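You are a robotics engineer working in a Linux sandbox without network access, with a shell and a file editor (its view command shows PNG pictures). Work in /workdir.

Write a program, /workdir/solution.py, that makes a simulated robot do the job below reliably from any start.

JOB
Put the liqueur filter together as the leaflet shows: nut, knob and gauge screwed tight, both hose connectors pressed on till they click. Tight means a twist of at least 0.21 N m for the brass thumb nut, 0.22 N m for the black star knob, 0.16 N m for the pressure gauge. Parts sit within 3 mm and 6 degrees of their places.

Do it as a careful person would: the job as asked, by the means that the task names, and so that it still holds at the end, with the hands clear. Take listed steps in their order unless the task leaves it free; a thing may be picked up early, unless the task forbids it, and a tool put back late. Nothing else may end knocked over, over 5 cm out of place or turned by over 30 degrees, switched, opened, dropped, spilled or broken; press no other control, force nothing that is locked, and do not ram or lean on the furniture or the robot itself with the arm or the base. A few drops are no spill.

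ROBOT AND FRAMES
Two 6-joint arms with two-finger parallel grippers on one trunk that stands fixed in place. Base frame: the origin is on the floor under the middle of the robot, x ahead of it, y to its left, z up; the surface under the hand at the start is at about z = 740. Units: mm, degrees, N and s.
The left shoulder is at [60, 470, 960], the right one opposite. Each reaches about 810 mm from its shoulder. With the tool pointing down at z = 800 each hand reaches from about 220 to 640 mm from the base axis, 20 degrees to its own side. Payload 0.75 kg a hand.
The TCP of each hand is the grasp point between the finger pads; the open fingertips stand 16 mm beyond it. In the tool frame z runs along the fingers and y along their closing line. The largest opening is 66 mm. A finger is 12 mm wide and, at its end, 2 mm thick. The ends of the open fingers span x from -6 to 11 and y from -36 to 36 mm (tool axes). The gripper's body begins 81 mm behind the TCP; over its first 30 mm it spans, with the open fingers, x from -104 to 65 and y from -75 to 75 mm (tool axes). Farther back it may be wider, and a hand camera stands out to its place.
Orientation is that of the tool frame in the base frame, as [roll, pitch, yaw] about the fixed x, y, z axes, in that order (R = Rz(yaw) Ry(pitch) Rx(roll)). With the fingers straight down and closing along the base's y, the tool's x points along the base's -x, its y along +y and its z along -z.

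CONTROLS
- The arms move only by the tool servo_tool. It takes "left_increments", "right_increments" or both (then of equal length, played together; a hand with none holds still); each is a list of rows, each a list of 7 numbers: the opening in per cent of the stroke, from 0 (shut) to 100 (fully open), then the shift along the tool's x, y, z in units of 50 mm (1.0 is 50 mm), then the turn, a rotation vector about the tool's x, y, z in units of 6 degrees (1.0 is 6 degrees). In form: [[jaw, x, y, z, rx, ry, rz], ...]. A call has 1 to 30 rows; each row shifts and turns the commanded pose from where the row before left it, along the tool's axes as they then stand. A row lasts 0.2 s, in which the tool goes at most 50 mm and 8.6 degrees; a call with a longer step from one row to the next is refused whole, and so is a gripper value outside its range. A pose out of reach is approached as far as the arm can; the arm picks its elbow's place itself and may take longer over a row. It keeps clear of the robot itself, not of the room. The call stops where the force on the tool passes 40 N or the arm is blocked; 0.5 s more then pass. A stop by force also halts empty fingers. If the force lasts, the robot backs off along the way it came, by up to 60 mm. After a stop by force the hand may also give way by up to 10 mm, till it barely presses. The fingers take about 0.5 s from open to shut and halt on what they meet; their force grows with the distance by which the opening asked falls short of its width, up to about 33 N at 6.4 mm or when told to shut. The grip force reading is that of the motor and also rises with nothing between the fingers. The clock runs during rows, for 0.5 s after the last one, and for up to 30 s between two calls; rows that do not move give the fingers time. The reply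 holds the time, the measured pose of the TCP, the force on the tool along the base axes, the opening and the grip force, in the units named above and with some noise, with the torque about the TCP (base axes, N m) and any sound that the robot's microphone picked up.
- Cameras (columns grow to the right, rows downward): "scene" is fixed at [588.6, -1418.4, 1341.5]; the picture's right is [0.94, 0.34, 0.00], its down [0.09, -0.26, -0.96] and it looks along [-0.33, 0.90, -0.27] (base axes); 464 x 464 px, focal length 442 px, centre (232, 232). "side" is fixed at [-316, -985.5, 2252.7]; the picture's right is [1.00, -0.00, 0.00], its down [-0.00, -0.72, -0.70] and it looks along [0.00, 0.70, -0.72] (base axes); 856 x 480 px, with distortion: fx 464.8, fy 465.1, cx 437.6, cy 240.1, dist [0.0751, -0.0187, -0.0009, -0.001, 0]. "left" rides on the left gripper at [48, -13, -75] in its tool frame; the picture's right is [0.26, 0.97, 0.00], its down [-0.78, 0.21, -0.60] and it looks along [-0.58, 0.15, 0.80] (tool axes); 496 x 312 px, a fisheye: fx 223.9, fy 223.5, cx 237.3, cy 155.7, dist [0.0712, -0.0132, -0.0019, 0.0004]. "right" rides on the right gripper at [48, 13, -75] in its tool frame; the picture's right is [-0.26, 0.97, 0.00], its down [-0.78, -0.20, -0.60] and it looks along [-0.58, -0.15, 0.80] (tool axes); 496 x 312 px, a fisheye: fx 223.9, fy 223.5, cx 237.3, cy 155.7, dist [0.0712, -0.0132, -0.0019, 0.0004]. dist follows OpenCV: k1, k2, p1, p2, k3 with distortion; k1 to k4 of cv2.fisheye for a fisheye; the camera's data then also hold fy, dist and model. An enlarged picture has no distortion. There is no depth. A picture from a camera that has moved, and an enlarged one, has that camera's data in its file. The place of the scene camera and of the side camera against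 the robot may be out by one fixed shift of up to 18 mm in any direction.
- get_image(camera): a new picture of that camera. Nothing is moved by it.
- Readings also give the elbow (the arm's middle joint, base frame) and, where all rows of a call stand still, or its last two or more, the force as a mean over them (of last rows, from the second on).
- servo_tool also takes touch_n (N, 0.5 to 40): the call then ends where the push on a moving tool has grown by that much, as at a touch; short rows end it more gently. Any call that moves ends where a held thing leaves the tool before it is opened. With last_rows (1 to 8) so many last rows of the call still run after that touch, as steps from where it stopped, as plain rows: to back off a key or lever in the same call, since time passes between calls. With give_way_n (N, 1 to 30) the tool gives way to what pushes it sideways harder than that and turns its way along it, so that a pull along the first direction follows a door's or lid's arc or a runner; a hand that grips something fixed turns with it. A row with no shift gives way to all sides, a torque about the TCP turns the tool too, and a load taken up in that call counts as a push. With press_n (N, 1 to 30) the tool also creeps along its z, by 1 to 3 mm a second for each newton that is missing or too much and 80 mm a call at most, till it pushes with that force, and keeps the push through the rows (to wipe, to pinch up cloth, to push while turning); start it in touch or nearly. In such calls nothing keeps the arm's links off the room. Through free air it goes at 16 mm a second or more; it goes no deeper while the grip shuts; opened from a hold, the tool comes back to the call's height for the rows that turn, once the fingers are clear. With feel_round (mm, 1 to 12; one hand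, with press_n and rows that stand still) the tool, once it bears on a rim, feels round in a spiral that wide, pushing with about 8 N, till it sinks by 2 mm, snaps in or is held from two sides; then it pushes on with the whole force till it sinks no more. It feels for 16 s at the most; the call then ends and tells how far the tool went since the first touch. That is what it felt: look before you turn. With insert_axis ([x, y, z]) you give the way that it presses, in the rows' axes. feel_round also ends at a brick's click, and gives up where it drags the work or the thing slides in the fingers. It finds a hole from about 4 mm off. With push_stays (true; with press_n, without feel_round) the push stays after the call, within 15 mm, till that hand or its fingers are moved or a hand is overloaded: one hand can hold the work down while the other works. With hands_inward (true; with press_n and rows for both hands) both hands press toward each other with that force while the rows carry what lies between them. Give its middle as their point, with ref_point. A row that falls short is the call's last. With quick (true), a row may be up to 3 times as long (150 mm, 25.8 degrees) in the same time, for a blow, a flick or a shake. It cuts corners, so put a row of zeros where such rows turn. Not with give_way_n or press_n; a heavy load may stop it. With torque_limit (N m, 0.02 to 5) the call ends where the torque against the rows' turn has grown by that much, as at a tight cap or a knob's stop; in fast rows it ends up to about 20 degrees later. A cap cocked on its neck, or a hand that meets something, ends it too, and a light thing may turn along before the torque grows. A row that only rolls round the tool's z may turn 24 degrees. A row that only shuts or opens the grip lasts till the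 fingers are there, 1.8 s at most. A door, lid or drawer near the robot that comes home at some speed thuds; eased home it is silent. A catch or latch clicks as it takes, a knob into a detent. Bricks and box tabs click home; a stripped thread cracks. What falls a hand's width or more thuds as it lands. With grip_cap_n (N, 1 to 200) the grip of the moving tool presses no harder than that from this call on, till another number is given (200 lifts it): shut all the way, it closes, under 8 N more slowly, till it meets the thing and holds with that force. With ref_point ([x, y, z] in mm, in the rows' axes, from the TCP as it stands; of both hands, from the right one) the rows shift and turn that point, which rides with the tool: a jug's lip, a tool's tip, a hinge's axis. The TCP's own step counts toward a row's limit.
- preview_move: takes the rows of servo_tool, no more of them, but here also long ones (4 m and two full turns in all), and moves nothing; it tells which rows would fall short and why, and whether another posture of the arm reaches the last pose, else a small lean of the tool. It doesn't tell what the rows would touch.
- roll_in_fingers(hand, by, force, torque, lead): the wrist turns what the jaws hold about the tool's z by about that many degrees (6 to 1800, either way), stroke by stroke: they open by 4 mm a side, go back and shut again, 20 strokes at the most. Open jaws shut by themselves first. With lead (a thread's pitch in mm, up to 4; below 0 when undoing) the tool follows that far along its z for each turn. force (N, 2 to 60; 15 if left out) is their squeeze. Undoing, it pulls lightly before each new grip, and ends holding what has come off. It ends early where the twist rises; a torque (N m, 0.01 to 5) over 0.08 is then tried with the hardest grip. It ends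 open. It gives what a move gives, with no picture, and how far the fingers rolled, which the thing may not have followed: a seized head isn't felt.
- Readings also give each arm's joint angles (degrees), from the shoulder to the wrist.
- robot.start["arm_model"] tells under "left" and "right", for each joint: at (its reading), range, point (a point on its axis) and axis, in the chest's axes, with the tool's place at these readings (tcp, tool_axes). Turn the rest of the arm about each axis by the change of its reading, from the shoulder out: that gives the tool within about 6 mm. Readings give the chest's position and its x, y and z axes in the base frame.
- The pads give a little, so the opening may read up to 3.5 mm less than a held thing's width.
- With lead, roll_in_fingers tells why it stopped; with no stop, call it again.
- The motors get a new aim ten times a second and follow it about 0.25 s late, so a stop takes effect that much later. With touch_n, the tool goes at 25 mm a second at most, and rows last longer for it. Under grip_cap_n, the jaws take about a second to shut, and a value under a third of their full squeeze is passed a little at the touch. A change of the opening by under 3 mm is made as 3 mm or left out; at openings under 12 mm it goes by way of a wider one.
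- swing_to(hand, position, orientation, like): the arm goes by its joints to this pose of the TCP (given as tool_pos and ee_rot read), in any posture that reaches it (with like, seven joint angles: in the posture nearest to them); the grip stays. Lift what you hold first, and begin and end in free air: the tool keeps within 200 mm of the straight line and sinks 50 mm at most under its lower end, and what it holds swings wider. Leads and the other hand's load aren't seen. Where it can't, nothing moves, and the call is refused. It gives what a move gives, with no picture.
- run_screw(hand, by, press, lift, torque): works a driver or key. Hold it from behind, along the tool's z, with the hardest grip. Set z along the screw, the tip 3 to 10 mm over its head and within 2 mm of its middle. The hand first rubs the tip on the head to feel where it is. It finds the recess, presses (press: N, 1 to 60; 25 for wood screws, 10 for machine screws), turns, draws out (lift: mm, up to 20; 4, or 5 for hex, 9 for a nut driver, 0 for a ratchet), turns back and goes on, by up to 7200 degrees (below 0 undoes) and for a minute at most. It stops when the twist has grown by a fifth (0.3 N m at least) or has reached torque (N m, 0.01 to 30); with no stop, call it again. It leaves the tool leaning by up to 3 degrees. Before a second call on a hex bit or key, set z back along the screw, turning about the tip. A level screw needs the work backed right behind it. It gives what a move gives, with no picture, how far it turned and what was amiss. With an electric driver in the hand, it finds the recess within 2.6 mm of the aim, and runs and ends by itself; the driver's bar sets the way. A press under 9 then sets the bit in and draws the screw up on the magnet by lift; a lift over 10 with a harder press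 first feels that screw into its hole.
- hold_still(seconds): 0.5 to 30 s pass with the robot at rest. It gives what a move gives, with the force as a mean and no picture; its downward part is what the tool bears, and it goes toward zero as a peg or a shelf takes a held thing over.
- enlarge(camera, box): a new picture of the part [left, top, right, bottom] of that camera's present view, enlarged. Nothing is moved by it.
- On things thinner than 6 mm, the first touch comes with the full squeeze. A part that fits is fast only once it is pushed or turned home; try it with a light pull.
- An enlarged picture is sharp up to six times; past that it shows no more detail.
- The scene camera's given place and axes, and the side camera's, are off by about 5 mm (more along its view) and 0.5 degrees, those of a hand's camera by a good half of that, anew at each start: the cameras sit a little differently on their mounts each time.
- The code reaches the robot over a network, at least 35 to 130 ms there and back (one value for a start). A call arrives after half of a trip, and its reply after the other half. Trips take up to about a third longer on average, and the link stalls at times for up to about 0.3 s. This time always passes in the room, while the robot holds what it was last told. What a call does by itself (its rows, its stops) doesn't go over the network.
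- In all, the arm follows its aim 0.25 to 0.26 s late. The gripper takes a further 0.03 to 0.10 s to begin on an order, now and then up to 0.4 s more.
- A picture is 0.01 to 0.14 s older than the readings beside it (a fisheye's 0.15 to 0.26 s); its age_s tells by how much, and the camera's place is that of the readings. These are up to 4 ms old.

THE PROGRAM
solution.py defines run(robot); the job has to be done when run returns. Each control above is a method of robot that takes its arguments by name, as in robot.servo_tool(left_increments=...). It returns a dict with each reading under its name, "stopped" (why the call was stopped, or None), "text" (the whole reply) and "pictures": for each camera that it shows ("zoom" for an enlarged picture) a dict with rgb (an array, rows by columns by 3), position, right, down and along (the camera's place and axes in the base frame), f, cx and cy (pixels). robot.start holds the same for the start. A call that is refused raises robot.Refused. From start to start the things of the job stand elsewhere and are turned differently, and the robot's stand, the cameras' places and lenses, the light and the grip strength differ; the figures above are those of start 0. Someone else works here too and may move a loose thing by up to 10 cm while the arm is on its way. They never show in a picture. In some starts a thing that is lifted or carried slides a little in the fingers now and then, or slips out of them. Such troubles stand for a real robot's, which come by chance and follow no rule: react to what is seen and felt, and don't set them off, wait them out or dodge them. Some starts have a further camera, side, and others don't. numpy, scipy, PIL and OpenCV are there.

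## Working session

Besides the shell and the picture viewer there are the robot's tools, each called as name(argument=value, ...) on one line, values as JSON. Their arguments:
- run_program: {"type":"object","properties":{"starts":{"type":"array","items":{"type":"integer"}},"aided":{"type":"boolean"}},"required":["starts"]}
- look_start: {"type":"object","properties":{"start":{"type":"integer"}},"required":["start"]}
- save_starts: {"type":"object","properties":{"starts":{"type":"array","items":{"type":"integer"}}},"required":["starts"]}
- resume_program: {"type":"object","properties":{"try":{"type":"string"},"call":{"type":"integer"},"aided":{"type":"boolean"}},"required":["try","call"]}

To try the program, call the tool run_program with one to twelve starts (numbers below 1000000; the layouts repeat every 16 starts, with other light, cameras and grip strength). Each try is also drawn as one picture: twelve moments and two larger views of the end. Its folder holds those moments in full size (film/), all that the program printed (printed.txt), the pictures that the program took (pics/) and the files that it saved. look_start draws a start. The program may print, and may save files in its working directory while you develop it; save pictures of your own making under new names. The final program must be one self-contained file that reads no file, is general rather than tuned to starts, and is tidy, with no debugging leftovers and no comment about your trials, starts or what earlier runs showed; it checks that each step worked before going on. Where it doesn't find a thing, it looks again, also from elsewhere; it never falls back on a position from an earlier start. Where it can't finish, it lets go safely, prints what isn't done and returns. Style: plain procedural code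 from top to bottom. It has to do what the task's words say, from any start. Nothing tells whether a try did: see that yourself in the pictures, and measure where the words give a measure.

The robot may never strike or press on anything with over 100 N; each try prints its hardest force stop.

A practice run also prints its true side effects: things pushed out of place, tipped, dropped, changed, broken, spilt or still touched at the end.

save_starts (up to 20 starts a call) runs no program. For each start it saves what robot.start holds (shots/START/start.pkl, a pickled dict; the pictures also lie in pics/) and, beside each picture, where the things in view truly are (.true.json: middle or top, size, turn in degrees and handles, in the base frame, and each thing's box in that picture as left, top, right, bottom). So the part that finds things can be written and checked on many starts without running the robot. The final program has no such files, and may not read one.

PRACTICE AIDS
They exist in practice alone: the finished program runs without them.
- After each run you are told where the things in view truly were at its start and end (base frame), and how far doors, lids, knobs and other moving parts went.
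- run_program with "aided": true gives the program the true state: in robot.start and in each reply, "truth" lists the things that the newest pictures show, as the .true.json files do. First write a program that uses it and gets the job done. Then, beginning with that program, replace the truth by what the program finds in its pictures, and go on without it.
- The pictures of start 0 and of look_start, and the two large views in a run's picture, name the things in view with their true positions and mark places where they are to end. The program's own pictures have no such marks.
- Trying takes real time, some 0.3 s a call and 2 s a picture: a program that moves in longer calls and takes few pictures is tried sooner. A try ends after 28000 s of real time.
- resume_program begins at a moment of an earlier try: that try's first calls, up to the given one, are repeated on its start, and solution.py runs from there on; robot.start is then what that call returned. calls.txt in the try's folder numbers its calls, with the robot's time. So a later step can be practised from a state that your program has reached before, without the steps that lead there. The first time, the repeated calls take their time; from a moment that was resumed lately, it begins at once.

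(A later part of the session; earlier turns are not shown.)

```bash
cd /workdir/dev && cat src/s7_find.py
```

```text
# ---------------------------------------------------------------- finding things

# Middle and spread of log(red / green) and log(green / blue), then the range of log(green).
COLOURS = {"sky": (-0.61, -0.47, 0.2, 0.12, 3.5, 6), "blue": (-0.6, -0.75, 0.3, 0.22, 2.5, 6), "red": (1.1, 0.05, 0.35, 0.12, 2.5, 6),
           "coral": (0.8, 0.21, 0.22, 0.1, 3, 6), "brown": (0.315, 0.35, 0.035, 0.06, 3.5, 4.9), "yellow": (0.14, 0.64, 0.06, 0.1, 4, 6),
           "brass": (0.22, 0.9, 0.12, 0.2, 3.3, 6), "white": (0.01, 0.015, 0.055, 0.07, 4.85, 6), "steel": (0.01, 0, 0.07, 0.1, 4, 6),
           "black": (0, -0.03, 0.12, 0.15, 0, 4.35), "glass": (0, 0.13, 0.06, 0.08, 3.8, 5.1),
           "board": (0.12, 0.26, 0.045, 0.07, 4.4, 6), "table": (0.23, 0.35, 0.055, 0.08, 3.8, 6)}
CELL = 4.0
GRID = np.stack(np.meshgrid(np.arange(170, 780, CELL), np.arange(-680, 680, CELL), TABLE, indexing="ij"), -1)[:, :, 0]


def likeness(tone, colour):
    u, v, u_spread, v_spread, dark, bright = np.float32(colour).T
    lit = np.clip(1 + np.minimum(tone[..., 2] - dark, bright - tone[..., 2]) / 0.2, 0, 1)
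    return lit * np.exp(-0.5 * (((tone[..., 0] - u) / u_spread) ** 2 + ((tone[..., 1] - v) / v_spread) ** 2))


def tones_at(pic, points):
    """The colours that a picture shows at some points, and whether it shows them at all."""
    if pic.tone is None:
        r, g, b = np.log(cv2.GaussianBlur(pic.rgb.astype(np.float32), (0, 0), 0.9) / pic.arm.tint + 6).transpose(2, 0, 1)
        pic.tone = np.dstack([r - g, g - b, g])
    uv = pixels(pic, points)
    seen = in_sight(pic, uv)
    at = np.where(seen[..., None], uv, 0).astype(int)
    return pic.tone[at[..., 1], at[..., 0]], seen


def colour_map(pics, colours, height):
    """How much of the colours the pictures show over each cell of the table, and how well they see the cell."""
    total, weights, points = 0, 0, GRID + height * UP
    for pic in pics:
        tone, seen = tones_at(pic, points)
        weight = seen * unit(pic.T[:3, 3] - points)[..., 2] ** 5
        total, weights = total + weight * sum(likeness(tone, COLOURS[colour]) for colour in colours), weights + weight
    return np.float32(total / (weights + 0.02)), weights


def colour_fit(pics, part, poses):
    """For each pose: how far the part's colours show where they should, less how far they show beside it."""
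    z, r, slant, names = zip(*part.kind.skin)
    points = np.vstack([circle(radius, level, 12) @ about_z(11 * k) for k, (level, radius) in enumerate(zip(z, r))])
    slant = np.radians(np.repeat(slant, 12))[:, None]
    normals = unit(points * [1, 1, 0]) * np.cos(slant) + UP * np.sin(slant)
    names, which = np.unique(np.repeat([name or part.colour for name in names], 12), return_inverse=True)
    wall = slant[:, 0] == 0
    points, normals, which = (np.concatenate([a, a[wall] + b]) for a, b in ((points, 4 * normals[wall]), (normals, 0), (which, 0)))
    on = np.arange(len(points)) < len(wall)
    groups = np.float32(np.c_[(which[:, None] == np.arange(len(names))) & on[:, None], ~on])
    world, matches, weights = carry(poses, points), 0, 0
    for pic in pics:
        facing = (unit(carry(inverse(poses), pic.T[:3, 3])[:, None] - points) * normals).sum(-1)
        tone, seen = tones_at(pic, world)
        weight = seen * np.where(on, np.clip(2.5 * facing - 0.2, 0, 1), abs(facing) < 0.4)
        matches = matches + (weight * likeness(tone, np.array([COLOURS[name] for name in names])[which])) @ groups
        weights = weights + weight @ groups
    share, say = matches / (weights + 1), np.sqrt(weights[:, :-1])
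    return (share[:, :-1] * say).sum(1) / (say.sum(1) + 0.2) - 0.6 * share[:, -1]


def rested(part, poses):
    """The poses, raised or lowered till the part touches the table, a board or the base."""
    points = carry(poses, np.vstack([circle(r, z, 12) for z0, z1, r in part.kind.bulk for z in (z0, z1)]))
    floor = np.full(points.shape[:-1], TABLE)
    for T, half_x, half_y, top in flat_blocks():
        local = abs(carry(inverse(T), points))
        floor[(local[..., 0] < half_x - 2) & (local[..., 1] < half_y - 2)] = TABLE + top
    return shifted(poses, (floor - points[..., 2]).max(-1)[:, None] * UP)


def middle_of(part, T=None):
    return carry(part.T if T is None else T, [0, 0, part.kind.bulk[-1][1] / 2])


def best_views(pics, part, T, count):
    points = carry(T, surface(part.kind.bulk))
    worth = [in_sight(pic, pixels(pic, points)).mean() ** 2 * unit(pic.T[:3, 3] - points.mean(0))[2] ** 3 for pic in pics]
    return [pics[k] for k in np.argsort(worth)[::-1][:count] if worth[k] > max(0.03, 0.2 * max(worth))]


def off_the_edge(point):
    """The heading that leads away from the nearest edge of a board or of the base."""
    edges = [(abs(outside(*over)), bearing(T[:3, k] * np.sign(local[k])))
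             for T, *half, _ in flat_blocks() for local in [carry(inverse(T), point)]
             for over in [abs(local[:2]) - half] for k in [over.argmax()]]
    return min(edges)[1]


def poses_at(pics, part, seed, anchor):
    """For each way of resting, the pose near a seed that suits the colours in the pictures best."""
    draw, edge = np.random.default_rng(0), off_the_edge(seed)
    ways = [(0, 0, 0, 0), (7, 20, edge, 0.1), (20, 35, edge, 0.1), (7, 35, 0, 1), (84, 96, 0, 1), (84, 96, 180, 1), (180, 180, 0, 0)]
    low, high, heading, freedom = np.array(ways, float).T[:, :, None]
    best, each = np.c_[np.tile(seed[:2], (len(ways), 1)), heading, (low + high) / 2], np.arange(len(ways))
    for spread, count in (((4, 4, 60, 8), 50), ((4, 4, 25, 6), 30), ((3, 3, 12, 5), 25), ((2, 2, 8, 4), 25), ((1, 1, 4, 3), 25)):
        x, y, way, tilt = (draw.normal(0, spread, (count, 4)) * (np.arange(count) > 0)[:, None]).T
        trials = np.stack([best[:, :1] + x, best[:, 1:2] + y, best[:, 2:3] + freedom * way, np.clip(best[:, 3:] + tilt, low, high)], -1)
        R = (about_z(trials[..., 2]) @ about_y(trials[..., 3])).reshape(-1, 3, 3)
        poses = rested(part, pose(R, trials[..., :3].reshape(-1, 3) - anchor * R[..., 2]))
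        scores = (colour_fit(pics, part, poses) * steadiness(part, poses)).reshape(len(ways), -1)
        best, poses = trials[each, scores.argmax(1)], poses[count * each + scores.argmax(1)]
    return poses[scores.max(1) > max(0.12, 0.55 * scores.max())]


def steadiness(part, poses):
    """Less than one for poses from which a part would drop flat."""
    centre = upright([0, 0, part.kind.bulk[-1][1] / 2])
    tilt = np.degrees(np.arccos(np.clip(poses[:, 2, 2], -1, 1)))
    level = pose(about_z(bearing(poses[:, :3, 2])) @ about_y(90 * np.round(tilt / 90)), (poses @ centre)[:, :3, 3]) @ inverse(centre)
    above = (rested(part, poses) @ centre)[:, 2, 3] - (rested(part, level) @ centre)[:, 2, 3]
    on_edge = part.kind.two_sided * (abs(tilt - 90) < 45)
    return np.interp(above, [1.5, 4], [1, 0.65]) * (1 - 0.4 * on_edge)


def end_for_end(part, T):
    """The part turned over, with its widest section left where it is."""
    z0, z1, _ = max(part.kind.bulk, key=lambda section: section[2])
    return T @ pose(about_y(180), [0, 0, z0 + z1])


def fit_part(pics, part, T, spans, doubt):
    """Fits a part to edges; its merit also takes in the colours."""
    spins = (0, 20, 40) if part.kind is KNOB else (0,)
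    seen = max((fit(pics, part.kind.shape, T @ pose(about_z(spin), 0), spans, doubt) for spin in spins), key=lambda seen: seen.score)
    seen.colour = float(colour_fit(pics, part, seen.T[None])[0])
    seen.merit = seen.score * np.sqrt(max(seen.colour, 0)) * min(1, seen.count / (0.9 * len(part.kind.shape.points) + 20))
    return seen


def polish(pics, part, seen, doubt, tries=16):
    """Shakes a fit out of a match with the wrong one of two close edges."""
    draw = np.random.default_rng(0)
    for _ in range(tries):
        jolt = draw.normal(0, np.minimum(doubt, [2, 2, 2, 1.3, 1.3, 1.3]))
        start = shifted(turned(seen.T, from_rotvec(jolt[:3]), middle_of(part, seen.T)), jolt[3:])
        rival = fit_part(pics, part, start, (1.5, 1, 0.7, 0.7), doubt)
        seen = rival if rival.score > seen.score + 0.02 else seen
    return seen


def best_rest(pics, part, starts):
    """The best fit from several starting poses and from others close to the most promising of them."""
    def attempt(T):
        T = end_for_end(part, T) if part.kind.two_sided and T[2, 2] < 0 else T
        level = abs(T[2, 2]) > 0.9999
        seen = fit_part(pics, part, T, (4, 3, 2, 1.5), (*[0.5 if level else 4] * 2, 8, 5, 5, 2 if len(pics) > 1 else 0.15 if level else 0.4))
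        seen.start, seen.merit = T, seen.merit * steadiness(part, seen.T[None])[0]
        return seen

    draw, height = np.random.default_rng(0), part.kind.bulk[-1][1]
    fits = [max((attempt(T @ upright(along * UP)) for along in ((0, -5, 5) if abs(T[2, 2]) < 0.5 else (0,))), key=lambda seen: seen.merit)
            for T in starts]
    fits = sorted(fits, key=lambda seen: -seen.merit)[:4]
    for k, seen in enumerate(fits):
        for n in range(9 if 0.08 < fits[0].merit < 2.5 * seen.merit else 0):
            T, centre = fits[k].T, middle_of(part, fits[k].T)
            if abs(seen.start[2, 2]) > 0.9999:
                T = turned(T, swing(T[:3, 2], seen.start[:3, 2]), centre)
            elif abs(T[2, 2]) > 0.5:
                T = turned(T, from_rotvec(draw.normal(0, 8, 3)), centre)
            else:
                T = end_for_end(part, T) if n % 3 == 0 else T @ upright(draw.normal(0, 0.08 * height) * UP)
            T = rested(part, shifted(T, draw.normal(0, 2.5 if n else 0, 3))[None])[0]
            fits[k] = max(fits[k], attempt(T), key=lambda seen: seen.merit)
            if fits[k].score > 0.6:
                break
    return max(fits, key=lambda seen: seen.merit)


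def search(pics, part, near=None, seeds=4):
    """The places on the table where the pictures show such a part, the best first."""
    found, far = [], CELL * length(np.indices((41, 41)).T - 20.0)
    wood, weights = colour_map(pics, ["table", "board"], 4)
    shown = np.float32(weights > 0.02)
    for colour, height, radius, anchor in part.kind.signs:
        share, _ = colour_map(pics, [colour or part.colour], height)
        inside, beside = far < radius + 1, (far > radius + 4) & (far < radius + 16)
        ring = np.float32((far > radius + 12) & (far < radius + 45))
        on_table = np.clip((cv2.filter2D(shown * (wood > 0.2), -1, ring) + 20) / (cv2.filter2D(shown, -1, ring) + 30) / 0.6, 0, 1)
        on_table *= np.where(GRID[..., 0] > S.back - 14, 0.6, 1)
        response = cv2.filter2D(share, -1, inside / inside.sum() - beside / beside.sum()) * on_table
        if near is not None:
            response *= length(GRID[..., :2] - near[:2]) < 150
        for _ in range(seeds):
            cell = np.unravel_index(response.argmax(), response.shape)
            if response[cell] < 0.08:
                break
            response *= length(GRID - GRID[cell]) > radius + 12
            views = best_views(pics, part, upright(GRID[cell] + (height - anchor) * UP), 3)
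            starts = poses_at(views, part, GRID[cell], anchor) if views else []
            if len(starts):
                seen = best_rest(views, part, starts)
                seen.merit *= on_table[cell] * min(1, seen.score / 0.42) ** 2
                found.append(seen)
    return sorted(found, key=lambda seen: -seen.merit)


def cover(pics, points):
    """Blots a known thing out of the pictures."""
    for pic in pics:
        local = carry(inverse(pic.T), points)
        if local[:, 2].min() > 10:
            hull = cv2.convexHull(np.clip(project(pic, local), -3000, 3000).astype(np.int32))
            pic.covered = cv2.fillConvexPoly(pic.covered.astype(np.uint8), hull, 1) > 0


def cover_part(pics, part, T):
    for section in part.kind.bulk:
        cover(pics, carry(T, surface([section])))


def cover_known(pics, without=None):
    cover(pics, carry(S.base, surface([(PLATE, ROD_TOP, 6)])))
    cover(pics, carry(S.base, circle(23, BOSS, 16)))
    for x, y in NIPPLE.values():
        cover(pics, carry(S.base, circle(16, PLATE, 16) + [x, y, 0]))
    for part in S.parts:
        if part is not without and part.T is not None:
            cover_part(pics, part, part.T)


def find_boards(pics):
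    """The two boards, by their paler wood and then by their edges."""
    S.boards = []
    pale = colour_map(pics, ["board"], BOARD)[0] - colour_map(pics, ["table"], BOARD)[0]
    for (half_x, half_y), pegs in BOARDS:
        best, offsets = None, CELL * (np.indices((91, 91)).transpose(1, 2, 0) - 45.0)
        for yaw in range(-88, 90, 4):
            local = abs(offsets @ about_z(yaw)[:2, :2])
            kernel = (local[..., 0] < half_x) & (local[..., 1] < half_y)
            response = cv2.filter2D(pale, -1, kernel / kernel.sum(), borderType=cv2.BORDER_CONSTANT)
            if best is None or response.max() > best[0]:
                best = response.max(), pose(about_z(yaw), GRID.reshape(-1, 3)[response.argmax()])
        if best[0] > 0.15:
            corners = [(x * half_x, y * half_y, BOARD) for x, y in ((-1, -1), (1, -1), (1, 1), (-1, 1))]
            shape = shape_of(lines=[(corners[k - 1], corners[k]) for k in range(4)])
            views = sorted(pics, key=lambda pic: length(pic.T[:3, 3] - best[1][:3, 3]))[:8]
            T = fit(views, shape, best[1], (8, 6, 4, 3, 2), (0.01, 0.01, 4, 8, 8, 0.01)).T
            S.boards.append(Bag(T=T, half=(half_x, half_y), pegs=pegs))
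            local = abs(carry(inverse(T), GRID))
            pale[(local[..., 0] < half_x) & (local[..., 1] < half_y)] = -1


def map_table(pics, least):
    """Where the table is bare, and how far back the leaflet and other things of at least that many cells across begin."""
    wood, weights = colour_map(pics, ["table", "board"], 2)
    S.bare = cv2.medianBlur(np.uint8((wood > 0.3) | (weights < 0.02) & (GRID[..., 0] > 330)), 5) > 0
    clutter = cv2.morphologyEx(np.uint8(~S.bare), cv2.MORPH_OPEN, np.ones((least, least), np.uint8))
    clutter[(GRID[..., 0] < 540) | (abs(GRID[..., 1]) > 620)] = 0
    clutter[-8:] = 1
    _, labels = cv2.connectedComponents(clutter)
    near_edge = S.bare[GRID[:, 0, 0] < 400].mean(0) > 0.2
    back, y = np.where(near_edge, GRID[(labels == labels[-1, 0]).argmax(0), 0, 0], 750), GRID[0, :, 1]
    S.back = (back + abs(y[:, None] - y)).min(1)


def adopt(part, found):
    """Takes the best find that isn't another known part for the part."""
    for seen in found:
        centre = middle_of(part, seen.T)
        if seen.merit > 0.18 and all(length(middle_of(known) - centre) > 18 for known in S.parts if known.T is not None):
            part.T = rested(part, seen.T[None])[0]
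            return True
    return False


def spot_parts(pics):
    """Looks for all parts whose places aren't known."""
    cover_known(pics)
    for kind in (BELL, PLUG, RING, KNOB, NUT, DISC, GAUGE):
        for colour in COLOURS:
            missing = [part for part in S.parts if part.kind is kind and part.colour == colour and part.T is None]
            found = search(pics, missing[0], seeds=len(missing) + 3) if missing else []
            for part in missing:
                if adopt(part, found):
                    cover_part(pics, part, part.T)


def overlook():
    """Enlarged pictures of the whole table, from both hands."""
    pics = []
    for arm in S.arms[::-1]:
        take_turn(arm)
        for T in lookouts(arm):
            travel(arm, T)
            pics += [develop(arm, S.robot.enlarge(camera=arm.name, box=[u, 0, u + 200, 200])["pictures"]["zoom"]) for u in (40, 236)]
    return pics


def survey(pics):
    find_boards(pics)
    map_table(pics, 17)
    spot_parts(pics)
    cover(pics, carry(S.base, [[x, y, z] for x in (-92, 92) for y in (-60, 60) for z in (0, PLATE)]))
    map_table(pics, 5)
```

```bash
cd /workdir/dev && cat src/s8_carry.py
```

```text
# ---------------------------------------------------------------- taking and bringing a part

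def body(part, T=None):
    return carry(part.T if T is None else T, surface(part.kind.bulk))


def move_base(T):
    S.base = base_pose(*T[:2, 3], bearing(T[:, 0]))
    for part in S.parts:
        if part.fitted:
            part.T = S.base @ upright(part.at)


def rise(arm, by, pace=25.0):
    """Straight up, or as far up as the arm gets."""
    here = tool(arm)
    for share in (1, 0.75, 0.5, 0.25):
        if slack(joints_for(arm, shifted(here, share * by * UP))) > -2:
            return glide(arm, shifted(here, share * by * UP), pace)


def lift_clear(arm, by):
    """Lifts the held part, right off the rod if it is on it."""
    local = carry(inverse(S.base), (tool(arm) @ arm.G)[:3, 3])
    rise(arm, max(by, ROD_TOP + 14 - local[2]) if length(local[:2]) < 30 else by, 15)


def look_round(part, near):
    """Looks for a part round about a place, from two sides. Tells whether it is there."""
    marks, pics = np.array([[near[0] + dx, near[1] + dy, TABLE] for dx in (-100, 0, 100) for dy in (-100, 0, 100)]), []
    for _ in range(2):
        arm = look_down_on(marks, 230, S.arms, [pic.T[:3, 3] for pic in pics])
        if arm:
            pics.append(closeup(arm, marks, 25))
    cover_known(pics)
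    return bool(pics) and adopt(part, search(pics, part, near))


def find_again(part, near):
    """Looks for a part where it was last seen, then all over the table, then closely at whatever is most like it."""
    part.T, part.near = None, near
    if near is None or not look_round(part, near):
        pics = overlook()
        cover_known(pics)
        found = search(pics, part, seeds=6)
        if not (adopt(part, found) or any(look_round(part, middle_of(part, seen.T)) for seen in found[:3])):
            raise Trouble("it was not found")


def look_closely(arm, part):
    """The part's pose as the hand sees it from close by, if it is still there."""
    def sharpened(starts):
        doubt = (0.5, 0.5, 3, 3, 3, 1.5)
        return polish([pic], part, fit_part([pic], part, best_rest([pic], part, starts).T, (1.5, 1, 0.7), doubt), doubt)

    pic = closeup(arm, body(part), 14)
    cover_known([pic], part)
    level = turned(part.T, swing(part.T[:3, 2], UP), middle_of(part))
    seen = sharpened(rested(part, (level if angle(part.T[:3, 2], UP) < 4 else part.T)[None]))
    others = [rested(part, end_for_end(part, part.T)[None])] if abs(part.T[2, 2]) < 0.5 else []
    if seen.score < 0.6:
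        others.append(poses_at([pic], part, middle_of(part), part.kind.bulk[-1][1] / 2))
    for starts in others:
        rival = sharpened(starts) if len(starts) else seen
        seen = rival if rival.merit > 1.2 * seen.merit else seen
    return seen.T if seen.merit > 0.18 or seen.merit > 0.1 and seen.score > 0.42 else None


def holding(arm, grip):
    return grip.width - 5.5 < arm.width < grip.width + 4.5 and arm.width > 1.2


def look_in_hand(arm):
    """Measures how the held part sits between the fingers."""
    part = arm.held
    pic = closeup(arm, body(part, tool(arm) @ arm.G), 10)
    pic.T, centre = eye(arm), np.array([2.0, 0, 12])
    starts = [shifted(turned(arm.G, about_y(tip), centre), [x, 0, z]) for tip, x, z in
              ((0, 0, 0), (0, 3, 0), (0, -3, 0), (0, 0, 4), (10, 0, 0), (-10, 0, 0), (22, 0, 0), (-22, 0, 0))]
    best, doubt = None, (4, 5, 4, 3, 2, 2) if part.kind is RING else (1, 5, 1, 3, 1, 1.5)
    for G in starts:
        seen = fit_part([pic], part, G, (3, 2, 1.5, 1, 0.7), doubt)
        if best is None or seen.merit > best.merit * 1.05:
            best = seen
    best = polish([pic], part, best, doubt)
    if best.merit > 0.1:
        arm.G = best.T
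    return best.merit > 0.1


def let_go(arm, up):
    arm.held = None
    set_jaw(arm, arm.width + 1.5 + LET_GO)
    rise(arm, up)


def nearest_turn(T, G, like, step=1.0):
    """The tool pose that holds a part at T and is most like a given one."""
    poses = around(T, G, np.arange(0, 360, step))
    return poses[(poses[:, :3, :3] * like[:3, :3]).sum((1, 2)).argmax()]


def close_in(part, grip, way):
    """Brings the open fingers round a part, looking twice on the way. Tells whether it still was where it had been."""
    arm, goal, before = grip.arm, way.T, part.T
    take_turn(arm)
    arm.jaw = way.opening
    travel(arm, backed(goal, LOOK), rest=3)
    for back in (18, 0):
        now = look_closely(arm, part)
        if now is None or length(middle_of(part, now) - middle_of(part, before)) > 9 or angle(now[:3, 2], before[:3, 2]) > 9:
            glide(arm, backed(goal, LOOK))
            part.T = now
            if now is None:
                find_again(part, middle_of(part, before))
            return False
        part.T = now
        goal = shifted(nearest_turn(now, grip.G, goal, 60 if part.kind is KNOB else 1), -1.3 * (part.kind in (RING, DISC)) * now[:3, 2])
        glide(arm, backed(goal, back), 25 if back else 7, rest=3)
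    settle(arm, goal, 1.0, high=1.2)
    return True


def take(part):
    """Picks a part up. Gives the plan for carrying it."""
    for _ in range(7):
        if part.T is None:
            find_again(part, part.near)
        plan = plan_carry(part)
        grip, arm = plan.grip, plan.grip.arm
        if not close_in(part, grip, plan.ways[0]):
            continue
        set_jaw(arm, 0, 4)
        if holding(arm, grip):
            arm.held, arm.clamp, arm.G = part, arm.width, inverse(tool(arm)) @ part.T
            arm.G[1, 3] = grip.G[1, 3]
            glide(arm, shifted(tool(arm), 12 * UP), 6, free=False)
            lift_clear(arm, 43)
            look_in_hand(arm)
            return plan
        set_jaw(arm, plan.ways[0].opening)
        glide(arm, backed(tool(arm), LOOK))
        part.shunned.append((arm.name, grip.lean))
    raise Trouble("it could not be picked up")


def viewpoint_near(arm, T):
    """A pose like T from which the base shows past the fingers and what they hold."""
    view = photo(arm)
    if arm.held:
        cover_part([view], arm.held, view.tool @ arm.G)
    shifts = np.vstack([circle(far, up, 1 + far / 8) for far in range(0, 200, 28) for up in (0, 30)])
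    poses, room = shifted(T, shifts), surroundings(arm.held)
    marks = carry(S.base, [[x, y, PLATE] for x in (-88, -60, 0, 60, 88) for y in (-55, -28, 55)])
    cost = 12 * np.maximum(0.75 - clear_view(arm, poses, marks, view), 0) + length(shifts) / 70 + strain(joints_for(arm, poses))
    cost += 20 * (clearance(arm, room, poses, arm.width, arm.width) < 10)
    if arm.held:
        cost += 20 * (load_clearance(room, arm.held.kind, poses @ arm.G) < 8)
    return poses[cost.argmin()]


def sight_base(arm):
    """The base's pose as the hand sees it from where it is, if it is still there."""
    pic = closeup(arm, carry(S.base, [[x, y, PLATE] for x in (-90, 90) for y in (-58, 58)]))
    for part in S.parts:
        if part.T is not None or part is arm.held:
            cover_part([pic], part, tool(arm) @ arm.G if part is arm.held else part.T)
    shape = base_shape(True, S.stack, S.bell_on)
    seen = fit([pic], shape, S.base, (5, 3, 2, 1.5, 1, 0.7), (0.3, 0.3, 1.5, 4, 4, 1.0))
    if seen.score < 0.3 or seen.count < 25:
        return None
    move_base(seen.T)
    return seen.T


def lower(arm, goal, touch, pace=4.0):
    """Goes down to a pose till something is felt. Tells how far short of it the hand stays."""
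    for _ in range(3):
        before = tool(arm)[2, 3]
        stopped = glide(arm, goal, pace, free=False, touch_n=touch)
        if not stopped or before - tool(arm)[2, 3] < 1.0:
            break
    return tool(arm)[2, 3] - goal[2, 3]


def put_down(arm, stop=None):
    """Puts the held part down: as planned if that can be done, else wherever there is room."""
    part, room = arm.held, surroundings(arm.held)
    grip = Bag(arm=arm, width=arm.clamp + 1.5)
    for stop in [stop] * (stop is not None) + [part.T] + sum(stops_for(part, room), []):
        way = way_to_put(shifted(stop, 3 * UP), 40, grip, arm.G, room, 1.5)
        if way:
            travel(arm, shifted(way.T, 40 * UP))
            glide(arm, shifted(way.T, 5 * UP), 12)
            settle(arm, shifted(way.T, 5 * UP), 1.5)
            lower(arm, shifted(way.T, -5 * UP), 7, 2)
            part.T = stop
            return let_go(arm, 45)
    raise Trouble("no way was found to put it down")


def hover(arm, grip):
    """Brings the held part over its place. Gives the tool's pose for each height of the part there, and the drop."""
    part = arm.held
    way = way_to_fit(part, grip, arm.G, surroundings(part), 1.5)
    if way is None:
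        return None
    x, y, z = part.place
    over = shifted(way.T, (part.hover - z - way.drop) * UP)
    travel(arm, viewpoint_near(arm, over), rest=3)
    base = sight_base(arm)
    if base is None:
        raise Trouble("the base is gone")
    travel(arm, over)
    look_in_hand(arm)
    level = nearest_turn(base @ upright([x, y, 0]), arm.G, way.T)
    return Bag(at=lambda height: shifted(level, height * base[:3, 2]), drop=way.drop, base=base)


def line_up(arm, goal, mouth=0.0, within=0.7):
    """Brings the held part's hole, at that height in the part, truly to where the goal has it."""
    glide(arm, goal, 10)
    settle(arm, goal, within, carry(arm.G, mouth * UP), 3.0, UP)
```

```bash
cd /workdir/dev && cat src/s9_fit.py
```

```text
# ---------------------------------------------------------------- putting a part in its place

def height(arm, site):
    """How high the held part is over the base's underside."""
    return carry(inverse(site.base), (tool(arm) @ arm.G)[:3, 3])[2]


def thread_on(arm, site, top, mouth=0.0):
    """Gets the held part's hole over a pin, which it meets at that height: by feel, if it doesn't slip on at once."""
    if height(arm, site) > top + 16:
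        glide(arm, site.at(top + 12), 12, free=False)
    line_up(arm, site.at(top + 4), mouth)
    if creep(arm, (top - 10 - height(arm, site)) * UP, 1.3, touch_n=7):
        creep(arm, -7 * UP, 1.3)
    if height(arm, site) > top - 3.5:
        feel_for_hole(arm)
    return height(arm, site) < top - 2.5


def slide_down(arm, site, to):
    """Lowers the held part along its pin to a height, or till it bears on something. Tells how far short it stays."""
    lower(arm, site.at(to), 9)
    return height(arm, site) - to


def slide_past(arm, site, top, to):
    """Lowers the held part to a height, past an edge that may hold it up."""
    return slide_down(arm, site, to) < 15 or thread_on(arm, site, top) and slide_down(arm, site, to) < 15


def put_on(arm, site):
    """Brings the held part down on its pin. Tells whether it went on."""
    kind, seat = arm.held.kind, arm.held.place[2]
    if kind is RING:
        glide(arm, site.at(seat + site.drop + 14), 15)
        line_up(arm, site.at(seat + site.drop + 4))
        creep(arm, (seat + site.drop - 5 - height(arm, site)) * UP, 1.0, touch_n=7)
        return True
    if kind in (DISC, NUT):
        line_up(arm, site.at(ROD_TOP + 5), within=1.2)
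        return (slide_past(arm, site, ROD_TOP, SHOULDER + 12) and thread_on(arm, site, SHOULDER)
                and slide_down(arm, site, seat + site.drop) < 12)
    if kind is BELL:
        slide_down(arm, site, BOSS + 95)
        line_up(arm, site.at(BOSS + 88), within=1.0)
        return (slide_past(arm, site, BOSS + 70, ROD_TOP - 84) and thread_on(arm, site, ROD_TOP - 96, 96)
                and slide_down(arm, site, seat - 2) < 7)
    return thread_on(arm, site, ROD_TOP if kind is KNOB else PLATE + 12)


def note_fitted(part, z=None):
    """Keeps track of what is on the base: a part at that height of its pin, or off it."""
    part.fitted, part.at = z is not None, np.array([*part.place[:2], z or 0.0])
    S.stack = 10.0 * sum(known.fitted and known.kind is DISC for known in S.parts)
    S.bell_on = any(known.fitted and known.kind is BELL for known in S.parts)
    move_base(S.base)


def set_on(grip):
    """Puts the held part on its pin and lets go. Tells whether that could be done with this grip."""
    arm, part = grip.arm, grip.arm.held
    for _ in range(3):
        site = hover(arm, grip)
        if site is None:
            return False
        went_on, z = put_on(arm, site), height(arm, site)
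        if went_on:
            note_fitted(part, z if part.kind in (NUT, KNOB, GAUGE, PLUG) else part.place[2])
            let_go(arm, max(40, part.hover - z))
            return True
        rise(arm, part.hover - z, 12)
    return False


def deliver(part):
    """Brings a part from the table to its pin, by way of another grip if need be."""
    for _ in range(5):
        plan = take(part)
        if plan.stop is None and set_on(plan.grip):
            return
        part.shunned += [(plan.grip.arm.name, plan.grip.lean)] * (plan.stop is None)
        put_down(plan.grip.arm, plan.stop)
    raise Trouble("it would not go on")


def see_on_pin(arm, part, heights):
    """A part's pose on the base, looked for at several heights of its pin, and askew."""
    starts = [S.base @ upright([*part.place[:2], z]) for z in heights]
    askew = pose(about_y(6), [4, 0, 3]) if part.kind is RING else pose(about_y(2.5), [1, 0, 2])
    starts += [starts[0] @ pose(about_z(way), 0) @ askew for way in range(0, 360, 45)]
    pic = closeup(arm, np.vstack([body(part, T) for T in starts]), 10)
    seen = max((fit_part([pic], part, T, (3, 2, 1.5, 1, 0.7), (3, 3, 8, 1.5, 1.5, 3)) for T in starts), key=lambda seen: seen.merit)
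    return seen.T if seen.merit > 0.08 and seen.score > 0.36 else None


def sightings_of(part, above=0.0):
    """A part's pose against its place, as seen from one side after another."""
    arm, seat, cameras = S.busy, part.place[2], []
    marks = body(part, S.base @ upright(part.place))
    for k in range(3):
        if k or length(tool(arm)[:3, 3] - marks.mean(0)) > 170 or clear_view(arm, tool(arm), marks, photo(arm)) < 0.7:
            arm = look_down_on(marks, 120, S.arms, cameras) or arm
        cameras.append((tool(arm) @ eye(arm))[:3, 3])
        sight_base(arm)
        T = see_on_pin(arm, part, np.arange(seat, seat + above + 5, 4))
        if T is not None:
            yield inverse(S.base @ upright(part.place)) @ T


def sits_right(part, above=0.0):
    """Looks whether a part sits in its place, or on its pin at most that far above it."""
    return any(length(off[:2, 3]) < 3 and -4 < off[2, 3] < 3.5 + above and angle(off[:3, 2], UP) < 5 + above / 2
               for off in sightings_of(part, above))


def nudge(ring, side):
    """Pushes the ring against the boss from one side, with the shut fingers."""
    room, tips = surroundings(ring), np.array([[x, y, 16] for x in (-3.5, 7.5) for y in (-2.5, 2.5)])
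    corners = pose(pointing(np.repeat(HEADINGS, 7), np.tile([-50, -35, -20, 0, 20, 35, 50], len(HEADINGS))), 0)
    reach = carry(corners, tips)
    middle = reach.mean(1)
    poses = shifted(corners, S.base[:3, 3] - middle + side * (29 - ((reach - middle[:, None]) @ side).min(1))[:, None])
    poses[:, 2, 3] = S.base[2, 3] + ring.place[2] + 3 - reach[..., 2].min(1)
    best = cheapest([Bag(arm=arm, width=2, cost=0) for arm in S.arms], lambda grip: best_way(
        grip, room, poses, lambda poses: [poses] + [shifted(poses, 13 * side + up * UP) for up in (0, 20, 45)], [(0, 3, 0)]))
    if best is None:
        raise Trouble("no way was found to push it into its seat")
    arm, end = best.grip.arm, best.ways[0].T
    take_turn(arm)
    arm.jaw = 0.0
    travel(arm, shifted(end, 13 * side + 45 * UP))
    glide(arm, shifted(end, 13 * side), 8)
    settle(arm, shifted(end, 13 * side), 1.5, high=1.0, axis=UP)
    glide(arm, end, 2, free=False, touch_n=8)
    glide(arm, shifted(end, 13 * side + 45 * UP), 12)


def seat_ring(ring):
    """Pushes the ring over while it hangs on the boss."""
    for _ in range(4):
        off = next(sightings_of(ring), None)
        if off is None:
            break
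        low_side = off[:3, 3] + 25 * off[:3, 2]
        if length(low_side[:2]) < 2.4 and off[2, 3] < 2.5:
            return
        nudge(ring, S.base[:3, :3] @ unit(low_side * [1, 1, 0]))
    raise Trouble("it doesn't go into its seat")


# ---------------------------------------------------------------- screwing and pressing

def way_in(grip, room, poses):
    return best_way(grip, room, poses, lambda poses: [backed(poses, back) for back in (0, 12, 30, LOOK)], ((16, 3, 0), (LET_GO, 2, 2)))


def plan_turning(part):
    """The grip with which a part on its thread is best turned, the run of headings and the way in."""
    room, T, best = surroundings(part), S.base @ upright(part.place), None
    for lean in (0, 8, -8, 16, -16, 24, -24, 34, -34, 45, -45):
        for arm in S.arms:
            if best is None or best.cost > abs(lean) / 6 + 2 * bool(lean):
                grip = grip_at(arm, *part.kind.regrip, lean, ahead=abs(lean) / 20)
                first, last = turning_arc(arm, room, T, grip.G, grip.width)
                way = last - first > 20 and way_in(grip, room, around(T, grip.G, np.arange(first, last + 1, 3)))
                cost = abs(lean) / 6 + 2 * bool(lean) + 250 / (last - first - 12) if way else np.inf
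                if cost < (best.cost if best else np.inf):
                    best = Bag(grip=grip, first=first, last=last, way=way, cost=cost)
    if best is None:
        raise Trouble("no way was found to turn it")
    return best


def reach_round(part, grip, way, z=None):
    """Brings the open fingers round a part on its pin, as if it were at that height. Gives the pose they are set for."""
    arm, seat, before = grip.arm, part.place[2], S.base
    take_turn(arm)
    arm.jaw = way.opening
    travel(arm, backed(way.T, LOOK), rest=3)
    sight_base(arm)
    goal = S.base @ inverse(before) @ way.T
    if gap(goal, way.T)[0] > 8:
        raise Trouble("the base has moved")
    glide(arm, backed(goal, 25), rest=3)
    T = see_on_pin(arm, part, (seat, seat + 4, seat + 8))
    if T is None:
        raise Trouble("it isn't on its pin")
    held_at = carry(T, grip.z * UP)
    T = pose(S.base[:3, :3], [*held_at[:2], T[2, 3] if z is None else S.base[2, 3] + z])
    goal = nearest_turn(T, grip.G, goal)
    glide(arm, goal, 7)
    return T


def turn(arm, grip, degrees, pace, **options):
    """Turns the hand clockwise, as seen from above, about the axis of the part between its fingers."""
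    here, steps = tool(arm), np.linspace(0, degrees, int(abs(degrees) / pace) + 2)[1:]
    if grip.lean == 0:
        return send(arm, [arm.aim @ pose(about_z(step), 0) for step in steps], **options)
    centre = carry(here, grip.G[:3, 3])
    return follow(arm, [joints_for(arm, turned(here, about_z(-step), centre)) for step in steps], rest=0, free=False, **options)


def twist(arm, grip):
    """The clockwise twist on the part between the fingers, with the joints' friction in it."""
    lever, axis = arm.read[:3, :3] @ grip.G[:3, 3], arm.read[:3, :3] @ grip.G[:3, 2]
    return (arm.torque - np.cross(lever, arm.force) / 1000) @ axis


def tighten(arm, grip, run, need, idle):
    """Turns on in small steps, that far at most. Tells whether the twist, less the idle one, rose well over what is needed."""
    twists = []
    for _ in range(int(min(run, 45) / 2.5)):
        turn(arm, grip, 2.5, 3)
        twists.append(twist(arm, grip) - idle)
        if len(twists) > 1 and min(twists[-2:]) > 1.3 * need + 0.02:
            return True
    return len(twists) > 8 and np.median(twists[-5:]) > 1.15 * need


def screw(part):
    """Turns a part down its thread, stroke by stroke, till it is tight under two separate grips."""
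    plan = plan_turning(part)
    grip, arm = plan.grip, plan.grip.arm
    seat = reach_round(part, grip, plan.way, part.place[2])

    def run_left():
        return (bearing((inverse(seat) @ tool(arm) @ grip.G)[:3, 0]) - plan.first + 10) % 360 - 10

    idles, total, snug, firm = [0.08], 0.0, False, 0
    while firm < 2 and total < 3300:
        turn(arm, grip, run_left() - (min(plan.last - plan.first, 70 if snug else 360)), 8 if grip.lean else 22)
        settle(arm, around(seat, grip.G, np.array([plan.first + run_left()]))[0], 1.0)
        set_jaw(arm, 0, 3)
        if not holding(arm, grip):
            raise Trouble("it isn't between the fingers")
        creep(arm, -3 * UP)
        run = run_left()
        if snug or turn(arm, grip, run, 6 if grip.lean else 12, torque_limit=0.1):
            tight = tighten(arm, grip, run_left() + 4, part.kind.tight, np.median(idles))
            snug, firm = tight or not snug or twist(arm, grip) > np.median(idles) + 0.08, tight * (firm + 1)
        else:
            idles.append(np.clip(twist(arm, grip), 0.04, 0.14))
        total += max(run - run_left(), 20)
        set_jaw(arm, grip.width + LET_GO)
        creep(arm, 3 * UP)
    glide(arm, backed(tool(arm), LOOK))
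    if firm < 2:
        raise Trouble("it did not get tight")
    note_fitted(part, part.place[2])


def press_home(part):
    """Takes a connector by its barb and pushes straight down, harder and harder, till it clicks."""
    room = surroundings(part)
    options = [grip_at(arm, *PLUG.regrip, lean) for lean in (0, 10, -10, 20, -20, 30, -30, 45) for arm in S.arms]
    best = cheapest(options, lambda grip: way_in(grip, room, around(part.T, grip.G)))
    if best is None:
        raise Trouble("no way was found to press it on")
    grip, arm = best.grip, best.grip.arm
    T = reach_round(part, grip, best.ways[0])
    settle(arm, nearest_turn(T, grip.G, tool(arm)), 1.0)
    set_jaw(arm, 0, 4)
    if not holding(arm, grip):
        raise Trouble("it isn't between the fingers")
    clicks = S.clicks
    for push in (6, 10, 14, 18, 22, 25, 28, 31, 33, 34, 34):
        if S.clicks > clicks or bear(arm, push):
            break
    relax(arm)
    set_jaw(arm, grip.width + LET_GO)
    glide(arm, backed(tool(arm), LOOK))
    if S.clicks == part.clicks:
        raise Trouble("it did not click")
    note_fitted(part, part.place[2])


# ---------------------------------------------------------------- the job

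def draw_back(arm):
    """Opens an empty hand and leaves by the freer way: upward, or back along the fingers."""
    relax(arm)
    set_jaw(arm, max(arm.width + LET_GO, arm.jaw, 25))
    here, room = tool(arm), surroundings()
    paths = [shifted(here, np.outer((12, 25, 45, 70), way)) for way in (UP, -here[:3, 2])]
    paths = [path[slack(joints_for(arm, path)) > -2] for path in paths]
    paths = [path for path in paths if len(path)]
    if paths:
        glide(arm, max(paths, key=lambda path: clearance(arm, room, path, arm.width, arm.width).min() + len(path))[-1], 15, free=False)


def free_hands():
    """Puts down whatever is held and gets the working hand clear."""
    arm = S.busy
    if arm and arm.held:
        lift_clear(arm, 20)
        put_down(arm)
    elif arm:
        draw_back(arm)


def take_stock(part):
    """After a trouble: finds out anew where the base is, and whether the part is on its pin."""
    x, y = S.base[:2, 3]
    find_base([(x, y)] + BASE_PLACES)
    if part.fitted or part.T is None and part.near is not None and length(part.near[:2] - carry(S.base, part.place)[:2]) < 45:
        loose = 8.0 * (part.kind in (NUT, KNOB, GAUGE, PLUG))
        note_fitted(part, part.place[2] + loose / 2)
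        if not sits_right(part, loose):
            part.T, part.near = None, carry(S.base, part.place)
            note_fitted(part)


def fit_in(part):
    if not part.fitted:
        part.clicks = S.clicks
        deliver(part)
    if part.kind is RING:
        seat_ring(part)
    elif part.kind is PLUG:
        press_home(part)
    elif part.kind in (NUT, KNOB, GAUGE):
        screw(part)
    if not sits_right(part):
        raise Trouble("it doesn't sit in its place")


def persist(step, mend, *things):
    """Tries a step several times over, and sets things straight between the tries."""
    for tries_left in range(5, -1, -1):
        try:
            if tries_left < 5:
                free_hands()
                mend(*things)
            return step(*things)
        except (Trouble, S.robot.Refused):
            if not tries_left:
                raise


def get_ready():
    find_base(BASE_PLACES)
    calibrate()
    survey(overlook())
    for part in S.parts:
        if part.T is None and part.kind is BELL:
            find_again(part, None)


def stand_clear():
    free_hands()
    for arm in S.arms:
        park(arm)


def run(robot):
    begin(robot)
    to_do = list(S.parts)
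    try:
        persist(get_ready, lambda: None)
        while to_do:
            persist(fit_in, take_stock, to_do[0])
            to_do.pop(0)
    except (Trouble, robot.Refused) as trouble:
        print("Not done: %s (%s)." % (", ".join(part.name for part in to_do), trouble))
    try:
        persist(stand_clear, lambda: None)
    except (Trouble, robot.Refused) as trouble:
        print("The hands are not clear (%s)." % trouble)
```

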